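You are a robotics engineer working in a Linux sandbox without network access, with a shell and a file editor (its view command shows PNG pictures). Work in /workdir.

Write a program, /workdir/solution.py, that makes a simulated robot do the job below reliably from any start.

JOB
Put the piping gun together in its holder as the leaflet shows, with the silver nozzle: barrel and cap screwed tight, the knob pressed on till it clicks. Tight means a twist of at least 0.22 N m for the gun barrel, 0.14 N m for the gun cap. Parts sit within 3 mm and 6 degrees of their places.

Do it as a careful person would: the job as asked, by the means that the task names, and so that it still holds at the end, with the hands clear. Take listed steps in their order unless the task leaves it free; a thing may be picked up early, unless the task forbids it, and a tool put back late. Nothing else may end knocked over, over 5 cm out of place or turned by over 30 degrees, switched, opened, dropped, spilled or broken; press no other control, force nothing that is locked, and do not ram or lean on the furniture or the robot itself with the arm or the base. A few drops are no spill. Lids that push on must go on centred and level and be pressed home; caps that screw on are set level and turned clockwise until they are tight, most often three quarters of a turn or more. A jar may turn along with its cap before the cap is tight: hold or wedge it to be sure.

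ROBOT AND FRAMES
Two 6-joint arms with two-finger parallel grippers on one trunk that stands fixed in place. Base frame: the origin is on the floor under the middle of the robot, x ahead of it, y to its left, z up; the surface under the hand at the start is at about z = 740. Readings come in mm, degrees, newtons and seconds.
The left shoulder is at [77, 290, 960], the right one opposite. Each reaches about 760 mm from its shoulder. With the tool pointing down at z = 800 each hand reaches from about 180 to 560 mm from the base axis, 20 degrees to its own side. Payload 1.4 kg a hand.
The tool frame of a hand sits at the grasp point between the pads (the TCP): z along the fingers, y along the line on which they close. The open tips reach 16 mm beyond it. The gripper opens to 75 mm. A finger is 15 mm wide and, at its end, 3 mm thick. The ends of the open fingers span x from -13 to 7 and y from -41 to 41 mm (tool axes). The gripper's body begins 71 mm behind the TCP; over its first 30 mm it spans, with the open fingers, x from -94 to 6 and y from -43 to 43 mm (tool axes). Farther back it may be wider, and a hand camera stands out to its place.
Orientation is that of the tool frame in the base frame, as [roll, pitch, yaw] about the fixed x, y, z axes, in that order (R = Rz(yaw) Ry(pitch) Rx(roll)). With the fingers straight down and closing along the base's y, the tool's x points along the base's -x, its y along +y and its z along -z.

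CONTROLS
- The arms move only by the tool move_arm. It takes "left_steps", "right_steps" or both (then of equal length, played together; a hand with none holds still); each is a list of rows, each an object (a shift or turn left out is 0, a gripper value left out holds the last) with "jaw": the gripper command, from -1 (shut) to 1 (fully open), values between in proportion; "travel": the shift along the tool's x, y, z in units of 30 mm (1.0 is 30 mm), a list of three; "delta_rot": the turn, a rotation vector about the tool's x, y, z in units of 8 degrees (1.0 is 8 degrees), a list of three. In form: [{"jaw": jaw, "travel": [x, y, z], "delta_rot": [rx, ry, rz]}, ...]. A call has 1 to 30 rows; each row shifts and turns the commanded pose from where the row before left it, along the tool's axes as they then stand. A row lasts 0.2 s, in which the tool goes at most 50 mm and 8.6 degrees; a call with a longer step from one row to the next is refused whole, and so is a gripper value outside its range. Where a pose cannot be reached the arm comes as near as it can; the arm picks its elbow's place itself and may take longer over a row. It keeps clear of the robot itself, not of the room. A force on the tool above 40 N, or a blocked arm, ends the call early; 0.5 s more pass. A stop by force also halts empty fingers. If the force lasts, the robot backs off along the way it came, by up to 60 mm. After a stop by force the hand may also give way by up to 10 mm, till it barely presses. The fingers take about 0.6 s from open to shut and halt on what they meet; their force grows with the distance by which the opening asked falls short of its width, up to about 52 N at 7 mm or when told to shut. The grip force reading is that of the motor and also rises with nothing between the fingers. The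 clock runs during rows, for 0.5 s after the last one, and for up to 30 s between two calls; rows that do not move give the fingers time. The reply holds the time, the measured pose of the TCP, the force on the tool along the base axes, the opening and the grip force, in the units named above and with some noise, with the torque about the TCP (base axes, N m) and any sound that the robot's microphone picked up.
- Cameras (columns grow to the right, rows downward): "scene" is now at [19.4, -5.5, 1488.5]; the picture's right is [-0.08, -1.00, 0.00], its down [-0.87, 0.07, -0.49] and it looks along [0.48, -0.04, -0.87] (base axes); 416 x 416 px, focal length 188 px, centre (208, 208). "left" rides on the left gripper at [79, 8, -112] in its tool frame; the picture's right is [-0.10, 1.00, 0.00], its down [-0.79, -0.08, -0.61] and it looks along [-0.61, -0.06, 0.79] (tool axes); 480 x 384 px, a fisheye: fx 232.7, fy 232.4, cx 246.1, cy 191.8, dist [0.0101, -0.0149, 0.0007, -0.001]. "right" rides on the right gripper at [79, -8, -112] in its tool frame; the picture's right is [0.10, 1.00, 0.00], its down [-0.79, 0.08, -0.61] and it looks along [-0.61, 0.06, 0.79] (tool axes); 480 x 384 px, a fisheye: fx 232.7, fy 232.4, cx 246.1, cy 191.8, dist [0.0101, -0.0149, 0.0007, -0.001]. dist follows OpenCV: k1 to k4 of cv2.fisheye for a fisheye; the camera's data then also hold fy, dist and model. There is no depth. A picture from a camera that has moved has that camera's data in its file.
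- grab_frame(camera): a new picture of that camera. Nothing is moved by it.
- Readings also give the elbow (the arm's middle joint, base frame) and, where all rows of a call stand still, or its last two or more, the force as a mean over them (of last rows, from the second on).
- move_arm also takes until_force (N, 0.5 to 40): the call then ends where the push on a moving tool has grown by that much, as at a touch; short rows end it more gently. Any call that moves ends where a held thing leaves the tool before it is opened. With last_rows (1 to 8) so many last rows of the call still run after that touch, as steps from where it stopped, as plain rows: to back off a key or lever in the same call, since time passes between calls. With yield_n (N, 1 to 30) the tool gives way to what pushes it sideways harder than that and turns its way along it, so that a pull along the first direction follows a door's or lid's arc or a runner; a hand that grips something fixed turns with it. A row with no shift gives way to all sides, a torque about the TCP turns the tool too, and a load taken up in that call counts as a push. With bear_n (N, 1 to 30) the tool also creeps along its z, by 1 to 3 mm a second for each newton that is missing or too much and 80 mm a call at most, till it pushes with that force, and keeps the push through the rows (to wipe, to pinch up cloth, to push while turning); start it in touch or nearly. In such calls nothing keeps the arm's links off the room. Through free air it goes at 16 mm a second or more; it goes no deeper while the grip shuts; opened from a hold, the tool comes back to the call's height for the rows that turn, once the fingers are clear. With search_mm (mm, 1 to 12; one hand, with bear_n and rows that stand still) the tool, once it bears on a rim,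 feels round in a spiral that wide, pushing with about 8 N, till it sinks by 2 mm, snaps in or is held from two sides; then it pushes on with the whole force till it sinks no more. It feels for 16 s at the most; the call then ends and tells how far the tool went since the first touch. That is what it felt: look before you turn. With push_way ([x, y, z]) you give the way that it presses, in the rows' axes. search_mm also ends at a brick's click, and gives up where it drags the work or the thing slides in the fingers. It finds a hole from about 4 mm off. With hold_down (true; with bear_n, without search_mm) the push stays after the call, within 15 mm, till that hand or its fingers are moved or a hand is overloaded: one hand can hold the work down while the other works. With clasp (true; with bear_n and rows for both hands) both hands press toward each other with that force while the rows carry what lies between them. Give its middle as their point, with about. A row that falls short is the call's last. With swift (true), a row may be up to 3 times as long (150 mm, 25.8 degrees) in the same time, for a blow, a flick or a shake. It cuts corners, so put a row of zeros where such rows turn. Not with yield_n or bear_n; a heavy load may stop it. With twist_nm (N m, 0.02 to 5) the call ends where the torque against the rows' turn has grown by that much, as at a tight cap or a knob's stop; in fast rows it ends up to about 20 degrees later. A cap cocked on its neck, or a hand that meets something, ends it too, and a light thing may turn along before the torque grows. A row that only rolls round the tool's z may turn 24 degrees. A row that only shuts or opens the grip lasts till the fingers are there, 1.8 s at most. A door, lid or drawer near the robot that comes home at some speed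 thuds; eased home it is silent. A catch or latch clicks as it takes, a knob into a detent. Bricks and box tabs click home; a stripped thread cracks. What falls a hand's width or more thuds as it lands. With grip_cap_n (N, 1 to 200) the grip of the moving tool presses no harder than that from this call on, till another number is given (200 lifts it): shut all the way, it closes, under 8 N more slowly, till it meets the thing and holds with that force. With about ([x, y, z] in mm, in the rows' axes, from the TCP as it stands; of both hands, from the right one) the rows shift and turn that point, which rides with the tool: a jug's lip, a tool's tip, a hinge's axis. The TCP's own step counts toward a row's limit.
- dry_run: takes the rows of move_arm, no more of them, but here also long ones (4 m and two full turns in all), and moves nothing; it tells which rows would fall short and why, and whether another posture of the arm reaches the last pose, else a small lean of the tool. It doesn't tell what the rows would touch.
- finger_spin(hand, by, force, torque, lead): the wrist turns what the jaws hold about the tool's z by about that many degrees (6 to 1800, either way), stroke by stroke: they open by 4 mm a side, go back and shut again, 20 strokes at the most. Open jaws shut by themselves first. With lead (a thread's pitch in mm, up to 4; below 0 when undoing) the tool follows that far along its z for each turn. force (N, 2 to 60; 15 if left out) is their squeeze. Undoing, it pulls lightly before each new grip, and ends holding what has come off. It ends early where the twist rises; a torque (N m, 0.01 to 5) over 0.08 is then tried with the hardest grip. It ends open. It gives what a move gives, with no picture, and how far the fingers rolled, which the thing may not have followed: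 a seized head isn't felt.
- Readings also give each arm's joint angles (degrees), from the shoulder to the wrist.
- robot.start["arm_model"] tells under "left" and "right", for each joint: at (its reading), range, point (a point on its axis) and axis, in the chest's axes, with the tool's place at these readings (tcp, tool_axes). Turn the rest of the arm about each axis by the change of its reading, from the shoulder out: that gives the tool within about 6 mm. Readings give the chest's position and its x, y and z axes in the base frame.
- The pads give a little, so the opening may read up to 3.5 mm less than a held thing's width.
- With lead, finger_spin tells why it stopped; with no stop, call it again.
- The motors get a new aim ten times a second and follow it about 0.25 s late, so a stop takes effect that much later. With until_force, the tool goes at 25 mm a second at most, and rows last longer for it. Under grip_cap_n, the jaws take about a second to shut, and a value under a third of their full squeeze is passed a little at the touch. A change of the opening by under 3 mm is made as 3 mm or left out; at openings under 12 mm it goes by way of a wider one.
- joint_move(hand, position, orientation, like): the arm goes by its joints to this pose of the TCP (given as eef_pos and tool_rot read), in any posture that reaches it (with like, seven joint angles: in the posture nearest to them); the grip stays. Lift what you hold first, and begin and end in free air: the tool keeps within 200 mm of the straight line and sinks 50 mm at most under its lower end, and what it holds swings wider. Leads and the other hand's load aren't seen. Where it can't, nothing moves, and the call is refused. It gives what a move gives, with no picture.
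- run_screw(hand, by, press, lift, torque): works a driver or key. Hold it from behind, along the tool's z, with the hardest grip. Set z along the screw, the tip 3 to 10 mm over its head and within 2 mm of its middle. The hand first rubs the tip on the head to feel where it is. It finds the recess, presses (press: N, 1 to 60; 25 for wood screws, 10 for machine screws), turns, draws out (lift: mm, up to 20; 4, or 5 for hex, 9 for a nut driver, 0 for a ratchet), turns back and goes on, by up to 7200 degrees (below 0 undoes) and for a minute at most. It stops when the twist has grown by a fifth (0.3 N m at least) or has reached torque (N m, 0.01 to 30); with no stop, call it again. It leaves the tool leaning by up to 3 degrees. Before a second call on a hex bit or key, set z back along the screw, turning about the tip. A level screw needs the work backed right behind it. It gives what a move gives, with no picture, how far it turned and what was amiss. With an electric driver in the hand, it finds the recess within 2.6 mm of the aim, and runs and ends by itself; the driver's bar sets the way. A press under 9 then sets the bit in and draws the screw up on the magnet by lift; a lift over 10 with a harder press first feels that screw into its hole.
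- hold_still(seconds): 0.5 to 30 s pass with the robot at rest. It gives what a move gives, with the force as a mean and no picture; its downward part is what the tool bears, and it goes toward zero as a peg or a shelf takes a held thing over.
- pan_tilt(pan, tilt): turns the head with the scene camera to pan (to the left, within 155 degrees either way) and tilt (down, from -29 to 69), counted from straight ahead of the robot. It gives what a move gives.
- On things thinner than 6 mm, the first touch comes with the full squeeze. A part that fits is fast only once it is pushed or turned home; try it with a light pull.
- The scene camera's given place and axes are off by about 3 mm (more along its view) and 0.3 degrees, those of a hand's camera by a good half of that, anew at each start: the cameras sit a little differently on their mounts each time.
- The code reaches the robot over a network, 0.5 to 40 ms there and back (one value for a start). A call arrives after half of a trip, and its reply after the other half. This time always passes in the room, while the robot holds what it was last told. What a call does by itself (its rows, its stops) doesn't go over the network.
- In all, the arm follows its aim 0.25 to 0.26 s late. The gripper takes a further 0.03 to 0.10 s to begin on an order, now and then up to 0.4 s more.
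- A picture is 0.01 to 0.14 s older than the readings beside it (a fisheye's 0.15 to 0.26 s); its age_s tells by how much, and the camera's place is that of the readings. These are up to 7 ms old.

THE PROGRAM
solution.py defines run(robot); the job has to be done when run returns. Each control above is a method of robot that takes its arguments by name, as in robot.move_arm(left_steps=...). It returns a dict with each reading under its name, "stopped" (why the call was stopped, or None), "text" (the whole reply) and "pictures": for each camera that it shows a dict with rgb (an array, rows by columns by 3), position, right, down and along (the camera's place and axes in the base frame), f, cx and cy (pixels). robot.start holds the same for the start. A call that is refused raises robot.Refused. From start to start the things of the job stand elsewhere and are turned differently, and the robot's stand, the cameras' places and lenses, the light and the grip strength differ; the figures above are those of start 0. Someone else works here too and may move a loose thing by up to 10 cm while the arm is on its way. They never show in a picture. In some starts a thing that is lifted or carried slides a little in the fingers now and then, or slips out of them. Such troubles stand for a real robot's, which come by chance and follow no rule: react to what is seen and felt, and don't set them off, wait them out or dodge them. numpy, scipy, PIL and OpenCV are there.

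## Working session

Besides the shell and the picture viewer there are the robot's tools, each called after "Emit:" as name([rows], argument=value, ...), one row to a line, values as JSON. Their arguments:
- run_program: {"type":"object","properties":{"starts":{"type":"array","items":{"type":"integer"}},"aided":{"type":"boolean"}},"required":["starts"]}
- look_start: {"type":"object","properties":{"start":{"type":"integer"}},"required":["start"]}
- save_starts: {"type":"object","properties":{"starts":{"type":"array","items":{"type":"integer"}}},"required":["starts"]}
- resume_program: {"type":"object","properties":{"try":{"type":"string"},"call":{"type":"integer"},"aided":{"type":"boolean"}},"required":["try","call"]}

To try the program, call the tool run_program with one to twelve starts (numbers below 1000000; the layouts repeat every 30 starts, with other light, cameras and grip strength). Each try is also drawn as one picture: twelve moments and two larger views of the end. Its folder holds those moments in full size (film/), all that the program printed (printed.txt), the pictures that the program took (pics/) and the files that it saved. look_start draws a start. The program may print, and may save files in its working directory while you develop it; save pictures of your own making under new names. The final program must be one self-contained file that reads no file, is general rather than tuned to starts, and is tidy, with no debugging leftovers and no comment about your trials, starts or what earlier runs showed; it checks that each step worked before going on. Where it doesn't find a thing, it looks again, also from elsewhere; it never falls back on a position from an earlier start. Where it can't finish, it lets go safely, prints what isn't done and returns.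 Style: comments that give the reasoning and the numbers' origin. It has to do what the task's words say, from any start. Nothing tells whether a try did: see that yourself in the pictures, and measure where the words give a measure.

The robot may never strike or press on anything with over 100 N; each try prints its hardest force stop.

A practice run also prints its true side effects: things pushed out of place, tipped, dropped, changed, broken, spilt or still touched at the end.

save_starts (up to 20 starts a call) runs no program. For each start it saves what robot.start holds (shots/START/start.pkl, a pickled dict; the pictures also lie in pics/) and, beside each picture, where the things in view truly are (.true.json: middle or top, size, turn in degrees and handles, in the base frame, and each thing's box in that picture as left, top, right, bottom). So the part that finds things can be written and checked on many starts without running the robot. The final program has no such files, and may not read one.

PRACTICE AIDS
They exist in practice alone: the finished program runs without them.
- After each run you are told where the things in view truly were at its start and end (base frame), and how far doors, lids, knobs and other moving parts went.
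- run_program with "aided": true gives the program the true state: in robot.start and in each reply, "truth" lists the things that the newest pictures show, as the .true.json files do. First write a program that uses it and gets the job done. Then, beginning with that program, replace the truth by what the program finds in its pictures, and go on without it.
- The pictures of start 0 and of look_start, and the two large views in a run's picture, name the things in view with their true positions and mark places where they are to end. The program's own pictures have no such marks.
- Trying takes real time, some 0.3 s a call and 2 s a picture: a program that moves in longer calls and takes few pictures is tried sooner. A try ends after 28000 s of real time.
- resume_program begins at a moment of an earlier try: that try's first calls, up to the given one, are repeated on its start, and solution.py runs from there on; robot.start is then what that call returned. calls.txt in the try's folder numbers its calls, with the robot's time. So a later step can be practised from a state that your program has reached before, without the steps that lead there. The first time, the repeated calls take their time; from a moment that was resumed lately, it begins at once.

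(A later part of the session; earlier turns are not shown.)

```bash
cd /workdir; cat src/70_bench.py; sed -n 1,330p src/80_job.py
```

```text
# ---------------------------------------------------------------- free space

# Balls (x, y, z, radius) in the tool's frame. A finger's y counts outward from its pad.
FINGER_BALLS = np.array([(6, 1.5, 15, 1.5), (-1, 1.5, 15, 1.5), (3, 2, 6, 4), (-7, 2, 5, 4),
                         (1, 3, -6, 6), (-14, 3, -6, 6), (-1, 5, -22, 8), (-23, 5, -22, 9),
                         (-5, 11, -48, 13), (-26, 11, -46, 13), (-46, 11, -56, 13),
                         (-78, 10, -68, 14)], float)
BODY_BALLS = np.array([(x, y, -87, 18) for x in (-78, -55, -33, -10) for y in (-27, 0, 27)]
                      + [(-84, y, -72, 17) for y in (-28, 0, 28)]
                      + [(-44, 0, z, 47) for z in (-125, -165, -205)]
                      + [(20, 0, -130, 22), (52, 0, -128, 20)], float)
CAMERA_RADIUS = 24
# The forearm, and the motor that juts out from the wrist, by the link whose frame they are in.
ARM_BALLS = {2: np.array([(x, 0, 60, 45) for x in (105, 175, 245)]), 3: np.array([(68, 0, -74, 50)])}
# The robot's own body: the head's mast, and the slab on which the arms stand.
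MAST, SLAB = (shift(0, 0, 1120), (40, 40, 380), True), (shift(0, 0, 825), (150, 425, 25), False)
UPPER_ARM_RADIUS = 44
# The hand as dry_run keeps it off the slab and the upper arm: as though wide open, and 4 mm to spare.
GUARD = np.array([(x, s * y, z, r) for s in (-1, 1) for x, y, z, r in (
    (0, 38, 8, 24), (-15, 30, -33, 45), (-3, 47, -53, 33), (-83, 51, -60, 33), (-47, 36, -55, 45),
    (-44, 0, -98, 63), (-44, 0, -165, 55), (88, 0, -121, 30))], float)


def finger_balls(width):
    return np.vstack([(FINGER_BALLS + [0, width / 2, 0, 0]) * [1, s, 1, 1] for s in (-1, 1)])


def distance_from(points, pose, half, is_round):
    """From a box or an upright cylinder; below 0 inside it."""
    P = np.abs(carry(inverse(pose), points))
    if is_round:
        P[..., 0], P[..., 1] = np.hypot(P[..., 0], P[..., 1]), 0
    return norm(np.maximum(P - half, 0)) + np.minimum((P - half).max(-1), 0)


class Bench:
    """Where things are: the known ones by name and pose, all else as two maps of covered ground."""

    def __init__(self):
        self.places = {}
        self.open_cells = None       # cells of the map on which a part may lie
        self.tall = None             # cells that something tall covers
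        self.clutter = []            # (distance to the nearest covered cell, height)

    def map_table(self, top, covered):
        # Only the leaflets and the mill's body are over 130 mm across both ways.
        tall = cv2.morphologyEx(covered.astype(np.uint8), cv2.MORPH_OPEN, np.ones((33, 33)))
        self.tall = ndimage.binary_dilation(tall, iterations=4) & covered
        self.open_cells = top & ~self.tall

    def map_clutter(self, low):
        # The nozzle block and the mill's small parts are some 40 mm high, the leaflets 270.
        self.clutter = [(ndimage.distance_transform_edt(~cells) * MAP_CELL, TABLE + height)
                        for cells, height in ((low, 42), (self.tall, 270)) if cells.any()]

    def free_spots(self, name, wanted):
        """Three bare places of the table, well apart and as near as may be to the wanted one."""
        spots = map_cells()[ndimage.binary_erosion(self.open_cells, iterations=18)]
        gaps = self.distances(np.c_[spots, np.full(len(spots), TABLE + 10)])
        room = np.min([d for n, d in gaps.items() if n not in (name, "table")], 0) - length_of(name) / 2
        merit = np.minimum(room, 80) - norm(spots - wanted) / 5
        found = []
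        for _ in range(3):
            found.append(spots[merit.argmax()])
            merit[norm(spots - found[-1]) < 70] = -np.inf
        return found

    def distances(self, points):
        """name: the distance of each point from that thing."""
        found = {"table": points[..., 2] - TABLE}
        for k, (aside, top) in enumerate(self.clutter):
            found[k] = np.hypot(on_map(aside, points), np.maximum(points[..., 2] - top, 0))
        blocks = [(name, pose @ shift(centre), half, is_round) for name, pose in self.places.items()
                  for centre, half, is_round in SHAPES[name].blocks]
        for name, *block in blocks + [("robot", *MAST), ("robot", *SLAB)]:
            found[name] = np.minimum(found.get(name, np.inf), distance_from(points, *block))
        return found

    def room(self, arm, q, width, near=(), load=None):
        """The arm's clearance in each posture. Fingers and load may touch the things in near."""
        frames = arm.model.links(q)
        close = [finger_balls(width)]
        if load is not None:
            name, held = load
            for centre, (r, _, h), _ in SHAPES[name].blocks:
                for z in np.linspace(-h, h, int(h / 10) + 2):
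                    ring = np.c_[hexagon(r * np.sqrt(3)), np.full(6, z)] + centre
                    close.append(np.c_[carry(held, ring), np.full(6, 2)])
        close = np.vstack(close)
        balls = np.vstack([close, BODY_BALLS, [*carry(arm.model.mount, -10 * Z), CAMERA_RADIUS]])
        groups = {-1: balls, **ARM_BALLS}
        points = np.concatenate([carry(frames[k], group[:, :3]) for k, group in groups.items()], -2)
        radii = np.vstack(list(groups.values()))[:, 3]
        gaps = [(d - radii)[..., len(close) * (name in near):] for name, d in self.distances(points).items()]
        # The robot keeps clear of itself by its own readings, which want only a quarter of the margin.
        frames = links(arm.side, q)
        own = carry(inverse(frames[1]) @ frames[-1], GUARD[:, :3])
        own[..., 2] -= np.clip(own[..., 2], 0, UPPER_ARM)
        own = np.minimum(norm(own) - UPPER_ARM_RADIUS, distance_from(carry(frames[-1], GUARD[:, :3]), *SLAB))
        return np.min([gap.min(-1) for gap in gaps + [4 * (own - GUARD[:, 3])]], 0)

    def costs(self, arm, tools, rise, width, near=(), load=None, least=2):
        """How awkward it is to work at each of these poses, coming down by rise; inf if impossible."""
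        q = np.array([arm.model.angles(shift(0, 0, z) @ tools)
                      for z in np.linspace(0, rise, int(np.ceil(rise / 30)) + 1)])
        reach, cost = joint_room(q).min(0), np.full(len(tools), np.inf)
        ok = reach > 3
        if ok.any():
            q = q[:, ok]
            room = self.room(arm, q, width, near, load).min(0)
            cost[ok] = np.where(room < least, np.inf,
                                2 * ramp(reach[ok], 18, 3) ** 2 + 4 * ramp(room, least + 22, least) ** 2
                                + (q[0, :, 5] / 90) ** 2 + ((q[0, :, 4] - 90) / 45) ** 2
                                + ramp(q[0, :, 0], 30, 70)       # reaching across the robot's middle
                                + sum(2 * ramp(norm(q[0] - bad), 30, 10) for bad in arm.mishaps))
        return cost

    def route(self, arm, goal, width):
        """Postures that lead to the goal with room to spare: the shortest way over a random roadmap."""
        load = (arm.holds, arm.held) if arm.holds else None
        ends = np.array([arm.q, goal])
        tools, ends_room = arm.model.tool(ends), self.room(arm, ends, width, load=load)
        rng = np.random.default_rng(0)
        # Stops on the way: above or behind either end, and between them with the arm raised.
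        rise = rng.uniform(10, 150, (40, 1, 1))
        lifted = (shift(rise * Z) @ tools @ shift(-rise * Z * rng.uniform(0, 2, (40, 1, 1)) ** 2)
                  @ turn(1, -rise[..., 0] * rng.uniform(0, .15, (40, 1))))
        between = ends[0] + rng.uniform(-.1, 1.1, (120, 1)) * (goal - ends[0]) + rng.uniform(
            0, 1, (120, 1)) * rng.normal((0, -20, -5, 0, 0, 0), (10, 10, 14, 18, 12, 12), (120, 6))
        stops = np.vstack([arm.model.angles(shift(rise[:8] * Z) @ tools).reshape(-1, 6),
                           arm.model.angles(lifted).reshape(-1, 6), between])
        stops = stops[joint_room(stops) > 2]

        for margin, slope in ((25, .25), (12, .1), (4, 0)):
            def is_free(q):
                # Near an end that has less room than the margin, as much as it has will do.
                away = norm(arm.model.tool(q)[:, None, :3, 3] - tools[:, :3, 3])
                need = np.minimum((ends_room - 1 + slope * away).min(-1), margin)
                return self.room(arm, q, width, load=load) >= need

            nodes = np.vstack([ends, stops[is_free(stops)]])
            length = norm((nodes[:, None] - nodes) * (1, 1, 1, .8, .6, .5)) + 12    # 12 for a halt
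            tested = set()
            for _ in range(250):
                total, before = csgraph.dijkstra(length, indices=1, return_predecessors=True)
                if total[0] > 1e4:
                    break
                path = [0]
                while path[-1] != 1:
                    path.append(before[path[-1]])
                for a, b in zip(path, path[1:]):
                    count = int(np.abs(nodes[a] - nodes[b]).max() / 1.5) + 2
                    if (a, b) not in tested and not is_free(np.linspace(nodes[a], nodes[b], count)).all():
                        length[a, b] = length[b, a] = 1e5
                        break
                    tested.add((a, b))
                else:
                    return nodes[path[1:]]
        raise Trouble("no free way for the arm")


# ---------------------------------------------------------------- the parts

@dataclass
class Part:
    """Heights are those of its lower end over the table, from the sizes of what lies below it."""
    width: float         # between the pads
    holds: tuple         # z on the part at which it may be pinched, the best first
    clear: float         # height at which it clears the gun so far
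    entry: float         # height at which its close fit begins
    rest: float          # height at which it is let go
    seat: float          # height when it is home
    slack: float = 3.5   # by how much it may stop short of rest and still count as in
    proof: float = .33   # share of its edges that shows it to be there; less for white on white
    lifts: tuple = ()    # further holds, good only for laying it down in another way
    twist: float = 0     # N m to tighten it to: over twice what is asked, for the reading is rough


# In the leaflet's order. The nozzle is let go where the fingers meet the collar, its tip in the hole.
PARTS = {
    "collar": Part(49, (19.5,), 58, 58, 50, 50, lifts=(10,)),
    "nozzle": Part(39, (32,), 72, 56, 52.5, 21.5, slack=9, proof=.25),
    "barrel": Part(40, (62, 76, 45), 72, 72, 64, 55, proof=.24, lifts=(20,), twist=.5),
    "plunger": Part(12, (116,), 145, 145, 57.5, 57.5, proof=.22, lifts=(85, 55, 35)),
    "cap": Part(52, (12.5,), 193, 178, 142, 133, lifts=(7,), twist=.36),
    "sleeve": Part(23, (13,), 193, 193, 151, 151),
    "knob": Part(34, (15,), 193, 193, 184, 183.5),
}
# Parts that are open at one end: a radius inside that mouth, one on its rim, and whether it faces up.
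MOUTHS = {"collar": (18, 24.5, True), "cap": (17, 23.5, False), "knob": (2, 9, False)}
SQUEEZE = 35                                     # N, for carrying
NUDGE = 70                                       # mm of a push that begins 15 mm behind the part
THREAD_LEAD = 3                                  # mm a turn, on both threads
PARKED = np.array([-50., 0, 100, 70, 90, 0])     # out to the side, clear of the head's view
# Leans of the fingers against a part's axis. At 20 degrees the arm reaches farther than with the
# fingers straight down, and the hand's camera still sees the holder; a lying part needs more.
PITCHES = (20, 30, 10, 0, -15, -30, -45, -55, -65, 40, 50, 60, 70, 80, 90)


@dataclass
class Grip:
    arm: Arm
    tool: np.ndarray
    width: float         # to which the fingers open for it


def pinch(hold, pitch):
    """The tool's pose in a part's frame."""
    return shift(0, 0, hold) @ turn(1, -pitch) @ DOWN @ shift(-PINCH)


def can_shut(name, tool):
    """Whether fingers with this pose in a part's frame shut past its wider pieces: the plunger's head."""
    balls = finger_balls(PARTS[name].width)
    return all((distance_from(carry(tool, balls[:, :3]), shift(centre), half, True) > balls[:, 3] + 4).all()
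               for centre, half, _ in SHAPES[name].blocks if 2 * half[0] > PARTS[name].width + 10)


def spins(name):
    """Turns about its axis that leave a part looking the same."""
    return turn(2, np.arange(0, 360, 60 if name == "collar" else 10))


def opening(name, gap=11):
    return min(75, PARTS[name].width + 2 * gap)


def world_doubt(pose, about, *deviations):
    """A covariance given in the base's axes about a point, in the thing's own frame."""
    A = adjoint(inverse(pose) @ shift(about))
    return A @ spread(*deviations) @ A.T


def grid(reach, step, first=X, second=Y):
    d = np.arange(-reach, reach + step / 2, step)
    return shift((d[:, None, None] * first + d[:, None] * second).reshape(-1, 3))


# ---------------------------------------------------------------- looking about

class Scout:
    """Moves the arms about the bench and keeps its picture of the bench up to date."""

    def __init__(self, robot):
        self.robot = robot
        self.arms = [Arm(robot, name) for name in SIDE]
        self.bench = Bench()
        self.places = self.bench.places
        self.done = []               # the parts that are home and fast
        self.eyes = []               # the places from which the hands have looked
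        self.rng = np.random.default_rng(0)

    def home(self, z):
        return self.places["holder"] @ shift(0, 0, z)

    def off_axis(self, pose):
        return norm((pose - self.places["holder"])[:2, 3])

    # ---- moving

    def travel(self, arm, tool, width=None):
        """Takes an arm round all obstacles to a pose; the other one makes way first."""
        for other in self.arms:
            if other is not arm:
                self.park(other)
        self.move(arm, arm.model.angles(tool), width)

    def move(self, arm, goal, width=None):
        if joint_room(goal) < 0:
            raise Trouble("the pose is out of the arm's reach")
        arm.anchor()
        arm.glide(self.bench.route(arm, goal, max(arm.width, width or 0)), width=width)

    def park(self, arm):
        if np.abs(arm.q - PARKED).max() > 3:
            self.move(arm, PARKED)

    # ---- the head's camera

    def overview(self, pan=0, tilt=56):
        self.robot.pan_tilt(pan=pan, tilt=tilt)
        return Colours(Picture(self.robot.grab_frame(camera="scene")["pictures"]["scene"]),
                       norm((map_cells() - (420, 0)) / (220, 330)) < 1)      # in front of the robot

    def first_survey(self):
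        for arm in self.arms:                # nothing is known yet, but the way out is level and high
            arm.anchor()
            arm.glide([PARKED])
        for pan, tilt in ((0, 56), (15, 48), (-15, 64)):
            view = self.overview(pan, tilt)
            self.bench.map_table(*view.table_top())
            view.keep_to(self.bench.open_cells)
            found = view.candidates("holder")
            if found and found[0][0] > .6:
                break
        else:
            raise Trouble("the holder is not in sight")
        holder = view.picture.fit("holder", found[0][1], spread(3, 3, .1, .01, .01, 6), {},
                                  reaches=(1.5,) * 3).pose
        self.places["holder"] = holder = shift(*holder[:2, 3], TABLE) @ turn(2, heading(holder[:3, 0]))
        for arm in self.arms:
            arm.model.allow_for(holder, spread(4, 4, 1, .2, .2, 1))
        self.sort_out(view)

    def survey(self):
        for arm in self.arms:
            self.park(arm)
        return self.sort_out(self.overview())

    def leave_out_gun(self, view):
        view.keep_to(self.bench.open_cells)
        for name in ("holder", *self.done):
            view.seen &= ~view.outline(name, self.places[name], 3)

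    def sort_out(self, view):
        """Notes where the loose parts and all other things are; gives each part's likely poses."""
        self.leave_out_gun(view)
        found = view.assign([name for name in PARTS if name not in self.done], self.places["holder"])
        self.places.update({name: options[0][1] for name, options in found.items()})
        covered = view.table_top()[1] & self.bench.open_cells
        for name, pose in self.places.items():
            covered &= ~Picture.lookup(view.outline(name, pose, 9), view.cell_pixels)
        self.bench.map_clutter(ndimage.binary_opening(covered, iterations=2))
        return found

    # ---- the hands' cameras

    def viewpoints(self, arm, target, spot, count, tilt=0, pitches=(-5, 45)):
        """Tool poses with the target near a spot (mean, scatter) of the tool's frame."""
        azimuth = heading(target - SHOULDER * [1, arm.side, 1])
        yaw, pitch, roll = self.rng.uniform((-80, pitches[0], -tilt), (80, pitches[1], tilt), (count, 3)).T
        return (shift(target) @ turn(2, azimuth + yaw) @ turn(0, roll) @ turn(1, -pitch) @ DOWN
                @ shift(-np.add(spot[0], self.rng.uniform(-1, 1, (count, 3)) * spot[1])))

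    def look_at(self, target, distance, name, pitches=(-25, 45), facing=Z):
        """Takes the nearer hand to where nothing but the named part blocks its view of a point.

        Gives that arm, or None if neither gets there.
        """
        options = []
        for arm in self.arms:
            tools = self.viewpoints(arm, target, ((15, 0, distance), (5, 5, 15)), 120, pitches=pitches)
            eyes = carry(tools, arm.model.mount[:3, 3])
            gap = np.min([d for n, d in self.bench.distances(np.linspace(eyes, target, 12)[:-2]).items()
                          if n not in (name, "table")], (0, 1))
            cost = (self.bench.costs(arm, tools, 0, 75, least=20) + 4 * ramp(gap, 35, 0)
                    + angle_between(eyes - target, facing) * norm(facing) / 30
                    + sum(3 * ramp(norm(eyes - eye), 110, 40) for eye in self.eyes[-2:])    # a new side
                    + norm(target - SHOULDER * [1, arm.side, 1]) / 100)
            options.append((-cost.min(), arm, tools[cost.argmin()]))
        merit, arm, tool = best(options)
        if merit == -np.inf:
            return None
        self.travel(arm, tool, 75)
        self.eyes.append(carry(tool, arm.model.mount[:3, 3]))
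        return arm

    def check_on_holder(self, arm, picture, search=False):
        """Corrects the arm's calibration, and with it the picture's pose, by the holder in it."""
        holder, start = self.places["holder"], None
        others = {**self.places, arm.holds: arm.load} if arm.holds else self.places
        if search:
            a = np.arange(-13, 13.1)
            sweep = (turn(0, a)[:, None] @ turn(1, a)).reshape(-1, 4, 4)
            start = best(picture.best_of("holder", picture.pose @ turn(2, roll) @ sweep
                                         @ inverse(picture.pose) @ holder, others)
                         for roll in (-6, -3, 0, 3, 6))[1]
        A = adjoint(inverse(holder) @ picture.pose)
        fit = picture.fit("holder", holder, 4 * A @ arm.model.camera_doubt(arm.q) @ A.T, others, start,
                          (6, 4, 3, 2, 2, 1.5) if search else (4, 3, 2, 1.5))
        if fit.score < .38:
            return False
        A = adjoint(inverse(fit.pose) @ picture.pose)
        arm.model.learn(arm.q, holder @ inverse(fit.pose) @ picture.pose, A.T @ fit.information @ A)
        picture.pose = arm.model.camera(arm.q)[0]
        return True

    def calibrate(self, arm):
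        """Looks at the holder from six sides, each the one that the arm is least sure of."""
        target, good = carry(self.places["holder"], 35 * Z), 0
        for _ in range(14):
            spot = ((5, 0, 150), (10, 10, 20)) if good == 0 else ((15, 0, 135), (30, 55, 45))
            tools = self.viewpoints(arm, target, spot, 80, tilt=20 * (good > 0))
            cost = self.bench.costs(arm, tools, 0, 75, least=45 if good < 2 else 25)
            postures = arm.model.angles(tools)
            for k in np.flatnonzero(cost < np.inf) if good else ():
                cost[k] = .3 * cost[k] - np.log(np.linalg.det(arm.model.camera_doubt(postures[k])))
            if cost.min() == np.inf:
                continue
            self.travel(arm, tools[cost.argmin()], 75)
            good += self.check_on_holder(arm, arm.look(), search=True)
            if good == 6:
                return
        raise Trouble(f"the {arm.name} hand's camera does not make out the holder")

    def fit_at_rest(self, picture, name, guess, reach, turns=(0,), propped=False):
        """Fits a resting part, which may be off the guess by reach and by these turns."""
        middle = shift(middle_of(name, guess))
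        start = best(picture.best_of(name, grid(reach, 2) @ middle @ turn(2, a) @ inverse(middle) @ guess,
                                     self.places) for a in turns)[1]
        height, tilt = (8, 8) if propped else (1.5, .6)
        doubt = world_doubt(start, middle_of(name, start), 5, 5, height, tilt, tilt, 8)
        fit = picture.fit(name, start, doubt, self.places, reaches=(6, 5, 4) * propped + (4, 3, 2, 2, 1.5))
        if name == "nozzle" and is_lying(start):     # its flanks, a third of its edges, mirror the table
            fit.score *= 1.5
        return fit

    def judge(self, view, name, guess, propped=False):
        """(Merit, fit, overlap with its colour) for one way in which a part might rest."""
        picture = view.picture
        turns = (-5, 0, 5) if is_lying(guess) else range(0, 60, 6) if name == "collar" else (0,)
        fit = self.fit_at_rest(picture, name, guess, 8, turns, propped)
        overlap = view.match(name, fit.pose, view.tint(name), reach=1)[0]
        merit = fit.score + .5 * overlap - .12 * propped         # a freer fit always gains a little
        if name in MOUTHS:                                       # the outline hardly tells the ends apart
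            inner, outer, mouth_up = MOUTHS[name]
            facing = top_toward(name, fit.pose, picture.pose[:3, 3])
            hollow = picture.hollow(fit.pose, inner, outer, length_of(name) * (facing > 0))
            merit -= .4 * ramp(abs(facing), .2, .4) * abs(hollow - ((facing > 0) == mouth_up))
        return merit, fit, overlap

    def recognise(self, picture, name, target):
        """The pose of a loose part near a point, if its edges, its colour and its surroundings agree."""
        view = Colours(picture, self.bench.open_cells)
        self.leave_out_gun(view)
        by_colour = [pose for _, pose in ranked(way for ways in view.patches(name, 10) for way in ways)
                     if norm(middle_of(name, pose) - target) < 80]
        pixel = picture.pixels(middle_of(name, by_colour[0]) if by_colour else target)

        def at_pixel(way):
            middle = middle_of(name, way)
            return shift(picture.on_level(pixel, middle[2]) - middle) @ way

        by_edges = ranked(picture.best_of(name, grid(24, 2) @ at_pixel(way), self.places)
                          for way in resting_poses(name, 15))
        guesses = ([pose for pose in by_colour if is_lying(pose)][:4] + [pose for _, pose in by_edges[:3]]
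                   + [pose for pose in by_colour if not is_lying(pose)][:4])
        options = [self.judge(view, name, guess) for guess in guesses]
        if name in MOUTHS:
            options.append(self.judge(view, name, best(options)[1].pose @ end_for_end(name)))
        if by_colour and best(options)[1].score < .42:
            tint = view.tint(name)
            propped = ranked(view.match(name, at_pixel(way), tint) for way in propped_poses(name))
            options += [self.judge(view, name, guess, propped=True)
                        for guess in [pose for _, pose in propped[:12]] + [self.places[name]]]
        _, fit, overlap = best(options)
        if fit.score < .3 or overlap < .4 or view.table_around(name, fit.pose) < .3:
            return None
        if name != "barrel":
            return fit.pose
        (merit, pose), (other, _) = ranked(
            (end.score + picture.last_line(end.pose, self.places) / 2, end.pose)
            for end in (fit, self.fit_at_rest(picture, name, fit.pose @ end_for_end(name), 2)))
        return pose if merit - other > .06 else None

    def inspect(self, name):
        """Measures from close by where a loose part is and which way up; tells whether it is there.

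        If it does not rest as the parts are laid out, two views have to agree. Of a short part that
        lies, the second has to show an end: the nozzle's mouth, else the one toward the robot.
        """
        facing, seen = Z, False
        for look in range(5):
            guess = self.places[name]
            target = middle_of(name, guess)
            arm = self.look_at(target, 85 + .6 * length_of(name), name, facing=facing)
            pose = arm and self.recognise(arm.look(), name, target)
            if pose is None:
                if look and not seen:
                    break
                continue
            self.places[name], axis = pose, pose[:3, 2]
            agree = norm(middle_of(name, pose) - target) < 8 and angle_between(axis, guess[:3, 2]) < 15
            telling = name not in MOUTHS or abs(top_toward(name, pose, self.eyes[-1])) > .4
            if as_laid_out(name, pose) or seen and agree and telling:
                return True
            seen = True
            if is_lying(pose) and name in ("nozzle", *MOUTHS):
                facing = Z + axis * (1 if name == "nozzle" else -1.5 * np.sign(axis[0]))
        return False

    def search(self, name):
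        """Likely poses of a part: by the head's camera, then by the hands' over each patch of the table."""
        last = self.places.get(name)
        for score, pose in self.survey().get(name, [])[:2]:
            yield pose
        if last is not None and self.off_axis(last) > 40:
            yield shift(0, 0, min(0, TABLE + 20 - last[2, 3])) @ last
        for offset in ((90, 0), (60, -190), (60, 190), (-130, -190), (-130, 190), (-130, 0)):
```

```bash
cd /workdir; sed -n 331,800p src/80_job.py; cat src/90_run.py
```

```text
            arm = self.look_at(self.home(0)[:3, 3] + (*offset, 0), 190, name, pitches=(-10, 20))
            if not arm:
                continue
            view = Colours(arm.look(), self.bench.open_cells)
            self.leave_out_gun(view)
            loose = [other for other in PARTS if other not in self.done]
            for score, pose in view.assign(loose, self.places["holder"]).get(name, [])[:1]:
                yield pose

    def find(self, name):
        for pose in self.search(name):
            self.places[name] = pose
            if self.inspect(name):
                return
        raise Trouble(f"the {name} is nowhere to be seen")

    def measure_load(self, arm, picture):
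        """Updates the held part's pose in the hand.

        Its weight, or a push from below, slides it up or down but hardly swings it about the pads.
        The camera cannot well tell a swing from a shift, so the fit is told as much.
        """
        name, tool = arm.holds, picture.pose @ inverse(arm.model.lens())
        if not arm.has(name):
            raise Trouble(f"the {name} has slipped out")
        A, up = adjoint(inverse(arm.taken) @ shift(PINCH)), unit(tool[2, :3] * (1, 0, 1))
        slide = A @ np.r_[3 * up, 0, 0, 0]
        doubt = A @ spread(2.5, 1.5, 2.5, 1, 1.5, 1) @ A.T + np.outer(slide, slide)
        slid = picture.best_of(name, tool @ shift(np.outer(np.arange(-9, 9.1, 1.5), up)) @ arm.taken, {})[1]
        fit = max((picture.fit(name, tool @ arm.taken, doubt, {}, start) for start in (tool @ arm.held, slid)),
                  key=lambda fit: fit.score)
        if fit.score > .3:
            arm.held = inverse(tool) @ fit.pose

    def measure_on_gun(self, arm, name):
        """Looks for a part on the gun's axis; notes its pose and tells whether it is there."""
        picture, part = arm.look(), PARTS[name]
        self.check_on_holder(arm, picture)
        heights = np.arange(part.seat - 3, (part.rest if part.twist else part.seat) + 10)
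        start = picture.best_of(name, self.home(0) @ shift(np.outer(heights, Z)), self.places)[1]
        fit = picture.fit(name, start, world_doubt(start, middle_of(name, start), .7, .7, 1.5, 1.5, 1.5, 3),
                          self.places, reaches=(3, 2, 2, 1.5))
        there = fit.score > part.proof and (name != "nozzle" or picture.steel_in(self.places["collar"]))
        if there:
            self.places[name] = fit.pose
        return there

    def sits(self, name, highest):
        """Whether the part, as last measured, stands on the gun's axis no higher than that."""
        pose = self.places[name]
        return (self.off_axis(pose) < 2.5 and angle_between(pose[:3, 2], Z) < 4
                and pose[2, 3] - TABLE < highest)

    def confirm(self, name, highest, arm=None):
        """Whether pictures show it sitting so: from where the arm is, else from two other places."""
        for k in range(arm is None, 3):
            if k:
                top = PARTS[name].seat + length_of(name)
                arm = self.look_at(carry(self.home(top), -10 * Z), 80, name,
                                   pitches=(-15, 10) if name == "nozzle" else (0, 30))
            if arm and self.measure_on_gun(arm, name) and self.sits(name, highest):
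                return True
        return False


# ---------------------------------------------------------------- the job

class Job(Scout):

    # ---- choosing grips

    def grips(self, name, pose, pitches, holds, least):
        """(Cost, grip) of the best way to pinch a resting part, for each arm, lean and hold."""
        spun = pose
        if is_lying(pose) and name != "collar":
            spun = pose @ turn(2, heading(pose[2, :2]))      # so that one of the spins closes level
        for arm, pitch, (rank, hold) in product(self.arms, pitches, enumerate(holds)):
            if not can_shut(name, pinch(hold, pitch)):
                continue
            tools = spun @ spins(name) @ pinch(hold, pitch)
            tools = tools[(tools[:, 2, 2] < -.45) & (np.abs(tools[:, 2, 1]) < .55)]
            options = [(-np.inf, None)]
            for gap, penalty in ((11, 0), (5, 2.5)) if len(tools) else ():     # the narrow one in a tight spot
                # Where the tips would touch the table, they take the part a little higher.
                width = opening(name, gap)
                tips = [(x, y, 16) for x in (-2, 7) for y in (-width / 2 - 3, width / 2 + 3)]
                lift = np.maximum(0, TABLE + 2 - carry(tools, tips)[..., 2].min(1))
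                raised = shift(np.outer(lift, Z)) @ tools
                cost = self.bench.costs(arm, raised, 45, width, (name, "table"), least=least)
                cost += np.where(lift < 5, 3 * np.abs(tools[:, 2, 1]) + lift / 3, np.inf)
                options.append((-cost.min() - penalty - rank, Grip(arm, raised[cost.argmin()], width)))
            merit, found = best(options)
            if merit > -np.inf:
                yield -merit + abs(pitch - 20) / 35, found

    def approaches(self, arm, name, held):
        """Tool poses that hold the part at rest on the gun, and what it costs to get there."""
        part = PARTS[name]
        tools = self.home(part.rest) @ spins(name) @ inverse(held)
        cost = self.bench.costs(arm, tools, part.clear + 20 - part.rest, opening(name, 7),
                                ("holder", name, *self.done))
        # The fingers may come close to the gun, but must not land on it before the part is in.
        balls = finger_balls(part.width)
        gaps = self.bench.distances(carry(shift(0, 0, part.slack) @ tools, balls[:, :3]))
        lands = np.any([gaps[other] < balls[:, 3] for other in ("holder", *self.done)], (0, 2))
        return tools, np.where(lands, np.inf, cost)

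    def direct_grip(self, name, pose, least=2):
        """The grip that best takes a part from this pose to the gun, or None."""
        merit, found = best([(-np.inf, None)] + [
            (-cost - self.approaches(grip.arm, name, inverse(grip.tool) @ pose)[1].min(), grip)
            for cost, grip in self.grips(name, pose, PITCHES, PARTS[name].holds, least)])
        return found

    def parkings(self, arm, name, held, drop=0):
        """Poses on the table to which this grip can take the part, or to within drop; the best first."""
        ways = [(way, is_lying(way) + 9 * (way[2, 2] < -.7)) for way in resting_poses(name, 30)
                if name != "nozzle" or way[2, 2] < .7]                       # its tip is no stand
        # Between the camera and the gripper's body the hand cannot quite turn an upturned part on to
        # its side, but from 12 degrees short of that the part falls there by itself.
        ways += [(way, 4) for way in resting_poses(name, 30, nod=12) if is_lying(way) and name in MOUTHS]
        options = []
        for spot, (way, penalty) in product(self.bench.free_spots(name, (400, 170 * arm.side)), ways):
            poses = shift(*spot, 0) @ way @ turn(2, np.arange(0, 360, 10))
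            poses = poses[(poses @ inverse(held))[:, 2, 2] < -.45]
            if len(poses):
                tools = shift(0, 0, drop) @ poses @ inverse(held)
                cost = self.bench.costs(arm, tools, 45 - drop, opening(name), (name, "table"))
                cost += 6 * np.abs(tools[:, 2, 1]) + penalty
                options.append((-cost.min(), poses[cost.argmin()]))
        return [pose for merit, pose in ranked(options)[:12] if merit > -np.inf]

    def choose_grip(self, name):
        """A grip that takes the part to the gun, or else one that lays it down in a better way, or None.

        The hand's outline is drawn some 4 mm too wide, which is given up where nothing else will do.
        """
        pose, holds, spare = self.places[name], PARTS[name].holds + PARTS[name].lifts, None
        for least in (2, -4):
            grip = self.direct_grip(name, pose, least)
            if grip:
                return grip
            for _, grip in ranked((-cost, grip) for cost, grip in
                                  self.grips(name, pose, range(-165, 181, 15), holds, least))[:16]:
                poses = self.parkings(grip.arm, name, inverse(grip.tool) @ pose)
                if any(self.direct_grip(name, parked) for parked in poses):
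                    return grip
                if poses and not spare:
                    spare = grip
        return spare

    def in_the_way(self, name):
        """The loose part without which this one could be taken, or None."""
        here = middle_of(name, self.places[name])
        loose = [other for other in self.places if other not in ("holder", name, *self.done)]
        for other in sorted(loose, key=lambda other: norm(middle_of(other, self.places[other]) - here))[:2]:
            pose = self.places.pop(other)
            helps = self.choose_grip(name)
            self.places[other] = pose
            if helps and self.choose_grip(other):
                return other

    def plan_nudge(self, name):
        """The arm, its pose with shut fingers behind a part, and the way that gives the part most room."""
        middle, body = middle_of(name, self.places[name]), carry(self.places[name], skin(name)[::20])
        options = [(-np.inf, None, None, None)]
        for way in turn(2, np.arange(0, 360, 15))[:, :3, 0]:
            slid = body + np.linspace(0, NUDGE - 15, 6)[:, None, None] * way
            gaps = np.min([d for n, d in self.bench.distances(slid).items() if n not in (name, "table")], (0, 2))
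            if gaps.min() < gaps[0] - 3 or not on_map(self.bench.open_cells, middle + 2 * NUDGE * way):
                continue
            behind = (*(middle + way * (((body - middle) @ way).min() - 15))[:2], TABLE + 7)
            for arm in self.arms:
                tools = self.viewpoints(arm, behind, ((2, 0, 16), 0), 60, tilt=15, pitches=(-40, 30))
                cost = np.max([self.bench.costs(arm, shift(k * NUDGE * way) @ tools, 45, 0, ("table", name))
                               for k in (0, .5, 1)] + [self.bench.costs(arm, tools, 45, 0, ("table",))], 0)
                options.append((gaps[-1] / 5 - cost.min(), arm, tools[cost.argmin()], way))
        return best(options)[1:]

    # ---- picking and placing

    def make_room(self, name):
        """For a part that no grip takes: lays aside another one, or else pushes it out of its corner."""
        other = self.in_the_way(name)
        if other and self.inspect(other):
            return self.put_down(self.pick(other))
        arm, tool, way = self.plan_nudge(name)
        if arm:
            self.travel(arm, shift(0, 0, 45) @ tool, 0)
            arm.slide(shift(0, 0, 8) @ tool)
            arm.settle(tool, within=2, height=2)
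            arm.push(NUDGE * way, rows=15)
            arm.push(-10 * way)
            arm.rise(45)

    def pick(self, name):
        part, grip = PARTS[name], self.choose_grip(name)
        if not grip:
            self.make_room(name)
            raise Trouble(f"the {name} was where no grip takes it")
        arm, tool = grip.arm, grip.tool
        hold = Z * carry(inverse(self.places[name]) @ tool, PINCH)
        self.travel(arm, shift(0, 0, 45) @ tool, grip.width)
        # It may be moved while the hand is on its way, so it is measured again at the last moment.
        for height in (18, 0):
            before = self.places[name]
            fit = self.fit_at_rest(arm.look(), name, before, 6)
            if fit.score < part.proof:
                raise Trouble(f"the {name} is no longer there")
            self.places[name] = fit.pose
            tool = shift(carry(fit.pose, hold) - carry(before, hold)) @ tool
            if height:
                arm.slide(shift(0, 0, height) @ tool)
        arm.push(arm.miss(tool, PINCH) * (.8, .8, 1) + Z, rows=4)
        arm.settle(tool, within=1, height=1.2)
        arm.close(SQUEEZE)
        if not arm.has(name):
            raise Trouble(f"the fingers have not got the {name}")
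        held = inverse(arm.tool) @ self.places.pop(name)
        arm.holds = name
        arm.taken = arm.held = shift(-Y * carry(held, hold)[1]) @ held     # the fingers centre it
        arm.rise(45)
        self.measure_load(arm, arm.look())
        return arm

    def let_go(self, arm):
        name = arm.holds
        arm.open(opening(name, 7))
        self.places[name], arm.holds = arm.load, None
        arm.rise(45)

    def put_down(self, arm):
        name = arm.holds
        poses = self.parkings(arm, name, arm.held) + self.parkings(arm, name, arm.held, drop=10)
        if not poses:
            raise Trouble(f"there is no place to put the {name} down")
        pose = next((pose for pose in poses if self.direct_grip(name, pose)), poses[0])
        self.travel(arm, shift(0, 0, 45) @ pose @ inverse(arm.held))
        self.measure_load(arm, arm.look())
        arm.slide(shift(0, 0, 10) @ pose @ inverse(arm.held))
        arm.sink(pose @ inverse(arm.held), PINCH, np.inf, 2)
        self.let_go(arm)

    def tool_for(self, arm, z):
        """The tool's pose that has the held part on the gun's axis, with the least turn."""
        spin = heading((inverse(self.home(z)) @ arm.load)[:3, 0])
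        if arm.holds == "collar":
            spin -= wrap(spin, 60)
        return self.home(z) @ turn(2, spin) @ inverse(arm.held)

    def take_aim(self, arm, z):
        """One picture gives both the holder and the held part, so the arm's own errors drop out."""
        for _ in range(2):
            arm.slide(self.tool_for(arm, z))
            before, picture = arm.load, arm.look()
            self.check_on_holder(arm, picture)
            self.measure_load(arm, picture)
            if norm((arm.load - before)[:2, 3]) < 2.5:
                return

    def lower(self, arm, tool):
        """Lowers the held part on to the gun; tells whether it went in as far as that pose."""
        part, foot = PARTS[arm.holds], arm.held[:3, 3]
        for radius in (0, 2.5, 5):
            if radius:
                arm.rub(radius)
                arm.relax()
            if arm.sink(tool, foot, part.entry - part.rest - 3, 3.5) < part.slack:
                return True
            if norm(arm.miss(tool, foot)[:2]) > 4:           # it is not on the rim but beside it
                break
        return False

    def put_on(self, arm):
        name, part = arm.holds, PARTS[arm.holds]
        tools, cost = self.approaches(arm, name, arm.held)
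        if cost.min() == np.inf:
            self.put_down(arm)
            raise Trouble(f"the {name} has to be taken anew")
        self.travel(arm, shift(0, 0, part.clear + 20 - part.rest) @ tools[cost.argmin()])
        self.take_aim(arm, part.clear + 14)
        # If it lands on a rim, it is tried again a little off: the chamfers catch about 1.5 mm.
        # The camera is less sure of how far ahead the part is than of how far aside.
        facing = turn(2, heading(self.home(0)[:3, 3] - carry(arm.tool, arm.model.mount[:3, 3])))
        for ahead, aside in ((0, 0), (0, 0), (1.8, 0), (-1.8, 0), (0, 1.4), (0, -1.4), (3.5, 0), (-3.5, 0)):
            self.take_aim(arm, part.entry + 8)
            if self.lower(arm, shift(carry(facing, (ahead, aside, 0))) @ self.tool_for(arm, part.rest)):
                self.let_go(arm)
                return
            arm.relax()
            arm.rise(max(0, TABLE + part.entry + 8 - arm.load[2, 3]))
        arm.rise(part.clear + 12 - part.entry)
        self.put_down(arm)
        raise Trouble(f"the {name} does not go in")

    # ---- fastening

    def plan_stroke(self, name):
        """The arm, and its poses 7.5 degrees apart, for the longest easy turn of a part on the gun."""
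        options, hold = [], {"barrel": 76, "cap": 11.5, "knob": 15}[name]
        for arm in self.arms:
            azimuth = heading(self.places["holder"][:3, 3] - SHOULDER * [1, arm.side, 1])
            for pitch in (15, 25, 35, 45):
                tools = (shift(self.home(PARTS[name].seat)[:3, 3])
                         @ turn(2, azimuth - np.arange(-90, 91, 7.5)) @ pinch(hold, pitch))
                cost = self.bench.costs(arm, tools, 8, opening(name), (name, *self.done))
                above = self.bench.costs(arm, tools, 40, opening(name), (name, *self.done))
                labels, count = ndimage.label(cost < 4)
                for run in (labels == k + 1 for k in range(count)):
                    if above[run].min() < np.inf:
                        merit = run.sum() - pitch / 6 - above[run].min() + (np.abs(arm.q - PARKED).max() > 3)
                        options.append((merit, arm, tools[run], above[run].argmin()))
        if not options:
            raise Trouble(f"no hand reaches the {name} on the gun")
        return best(options)[1:]

    def twist(self, arm):
        """N m against a clockwise turn: the lesser of what the motors and what their lag tell.

        Turning freely they show 0.07 N m and 0.7 degrees; a degree more takes 0.155 N m or over.
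        """
        lever = (arm.tool - self.places["holder"])[:3, 3] / 1000
        felt = (arm.reading("wrist_torque") + np.cross(lever, arm.reading("contact_force")))[2]
        lag = wrap(heading(arm.tool[:3, 1]) - heading(arm.model.tool(arm.aim)[:3, 1]))
        return min(felt - .07, .155 * (lag - .7))

    def swing_round(self, start, first, last):
        """Poses from one clockwise angle about the gun's axis to another, a row apart."""
        axis = shift(self.places["holder"][:3, 3])
        angles = np.linspace(first, last, int(abs(last - first) / 7.6) + 2)[1:]
        return axis @ turn(2, -angles) @ inverse(axis) @ start

    def stroke(self, arm, name, start, sweep, step, squeeze, limit):
        """Grips and turns a part until the sweep ends or the twist passes the limit, and lets go."""
        arm.settle(start, within=1.5, height=2.5, tries=3)
        arm.close(squeeze)
        if not arm.has(name):
            raise Trouble(f"the fingers have not got the {name}")
        angle = twist = 0
        while angle < sweep and twist < limit:
            # The hand follows the thread down and bears on it with 2 N, so that it takes.
            drop, ahead = arm.miss(start, PINCH)[2] + TRAIL, min(sweep, angle + step)
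            arm.follow(shift(0, 0, -drop) @ self.swing_round(start, angle, ahead), arm.give(-2 * Z, PINCH))
            angle, twist = ahead, self.twist(arm)
        arm.open(opening(name, 8))
        return angle, twist

    def screw(self, arm, name, tools, middle):
        """Runs it down with a grip so light that the pads slip at the stop, then tightens it slowly."""
        part, sweep = PARTS[name], 7.5 * (len(tools) - 1)
        angle, left, snug = 7.5 * middle, 1.5 * 360 * (part.rest - part.seat) / THREAD_LEAD, False
        while left > 0:
            arm.follow(self.swing_round(tools[0], angle, 0))
            if snug:
                angle, twist = self.stroke(arm, name, tools[0], min(sweep, 50), 2, 45, part.twist)
            else:
                angle, twist = self.stroke(arm, name, tools[0], sweep, 15, 18, .12)
            if snug and twist >= part.twist:
                arm.follow(self.swing_round(tools[0], angle, 7.5 * middle))
                return
            left, snug = left - angle, twist >= .12
        raise Trouble(f"the {name}'s thread does not take")

    def press(self, arm, tool):
        """Pushes the knob down the rod, 2 N harder each time, until it is heard to click."""
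        arm.settle(tool, within=1, height=1.5)
        arm.close(200)
        start = arm.q
        for force in range(4, 31, 2):
            arm.play([start + arm.give(-force * Z, PINCH)] * 2)
            if any(sound in arm.reply.get("heard", "") for sound in ("snap", "click")):
                arm.open(opening("knob", 8))
                return
        raise Trouble("the knob does not click")

    def fasten(self, name):
        arm, tools, middle = self.plan_stroke(name)
        self.travel(arm, shift(0, 0, 40) @ tools[middle], opening(name))
        self.check_on_holder(arm, arm.look())
        arm.slide(tools[middle])
        if name == "knob":
            self.press(arm, tools[middle])
        else:
            self.screw(arm, name, tools, middle)
        arm.rise(40)
        return arm

    # ---- the steps in their order

    def recover(self, name):
        """After a trouble: notes a lost load, opens empty fingers and takes the hands up."""
        for arm in self.arms:
            if np.abs(arm.q - PARKED).max() > 3:
                arm.mishaps.append(arm.q)
                if arm.holds:
                    arm.play([arm.q] * 3)
                    if not arm.has(arm.holds):
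                        self.places[arm.holds], arm.holds = arm.load, None
                if not arm.holds:
                    arm.open(max(opening(name), arm.width + 12))
                on_gun = arm.holds and self.off_axis(arm.load) < 15
                arm.rise(max(10, TABLE + PARTS[name].clear + 20 - arm.load[2, 3]) if on_gun else 45)
                if arm.holds not in (None, name):
                    self.put_down(arm)

    def add(self, name):
        part = PARTS[name]
        loose = part.seat + 2.5 if name == "nozzle" else part.rest + 4
        arm = next((arm for arm in self.arms if arm.holds), None)
        if arm or name not in self.places or self.off_axis(self.places[name]) > 40 or not self.confirm(name, loose):
            if not arm:
                self.find(name)
                arm = self.pick(name)
            self.put_on(arm)
            if not self.confirm(name, loose, arm):
                raise Trouble(f"the {name} does not sit on the gun")
        if part.twist or name == "knob":
            if not self.confirm(name, part.seat + 2.5, self.fasten(name)):
                raise Trouble(f"the {name} is not home")
        self.places[name] = self.home(part.seat)
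        self.done.append(name)

    def assemble(self):
        self.first_survey()
        for arm in self.arms:
            self.calibrate(arm)
        for name in PARTS:
            for attempt in range(10):
                try:
                    if attempt:
                        self.recover(name)
                    self.add(name)
                    print(f"The {name} is in place.")
                    break
                except (Trouble, self.robot.Refused) as trouble:
                    print(f"Trouble: {trouble}.")
            else:
                raise Trouble(f"the {name} could not be fitted")

    def withdraw(self):
        for arm in self.arms:
            try:
                if arm.holds:
                    self.put_down(arm)
            except (Trouble, self.robot.Refused):        # then straight down, on whatever is there
                arm.sink(shift(0, 0, TABLE - arm.load[2, 3]) @ arm.tool, PINCH, np.inf, 2)
                self.let_go(arm)
        for arm in self.arms:
            self.park(arm)


def run(robot):
    job = Job(robot)
    for step in (job.assemble, job.withdraw):
        try:
            step()
        except Exception as trouble:         # whatever ends the job, the hands are to get clear
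            print(f"Stopped: {trouble}.")
    left = [name for name in PARTS if name not in job.done]
    print(f"Not done: {', '.join(left)}." if left else "The piping gun is put together.")
```

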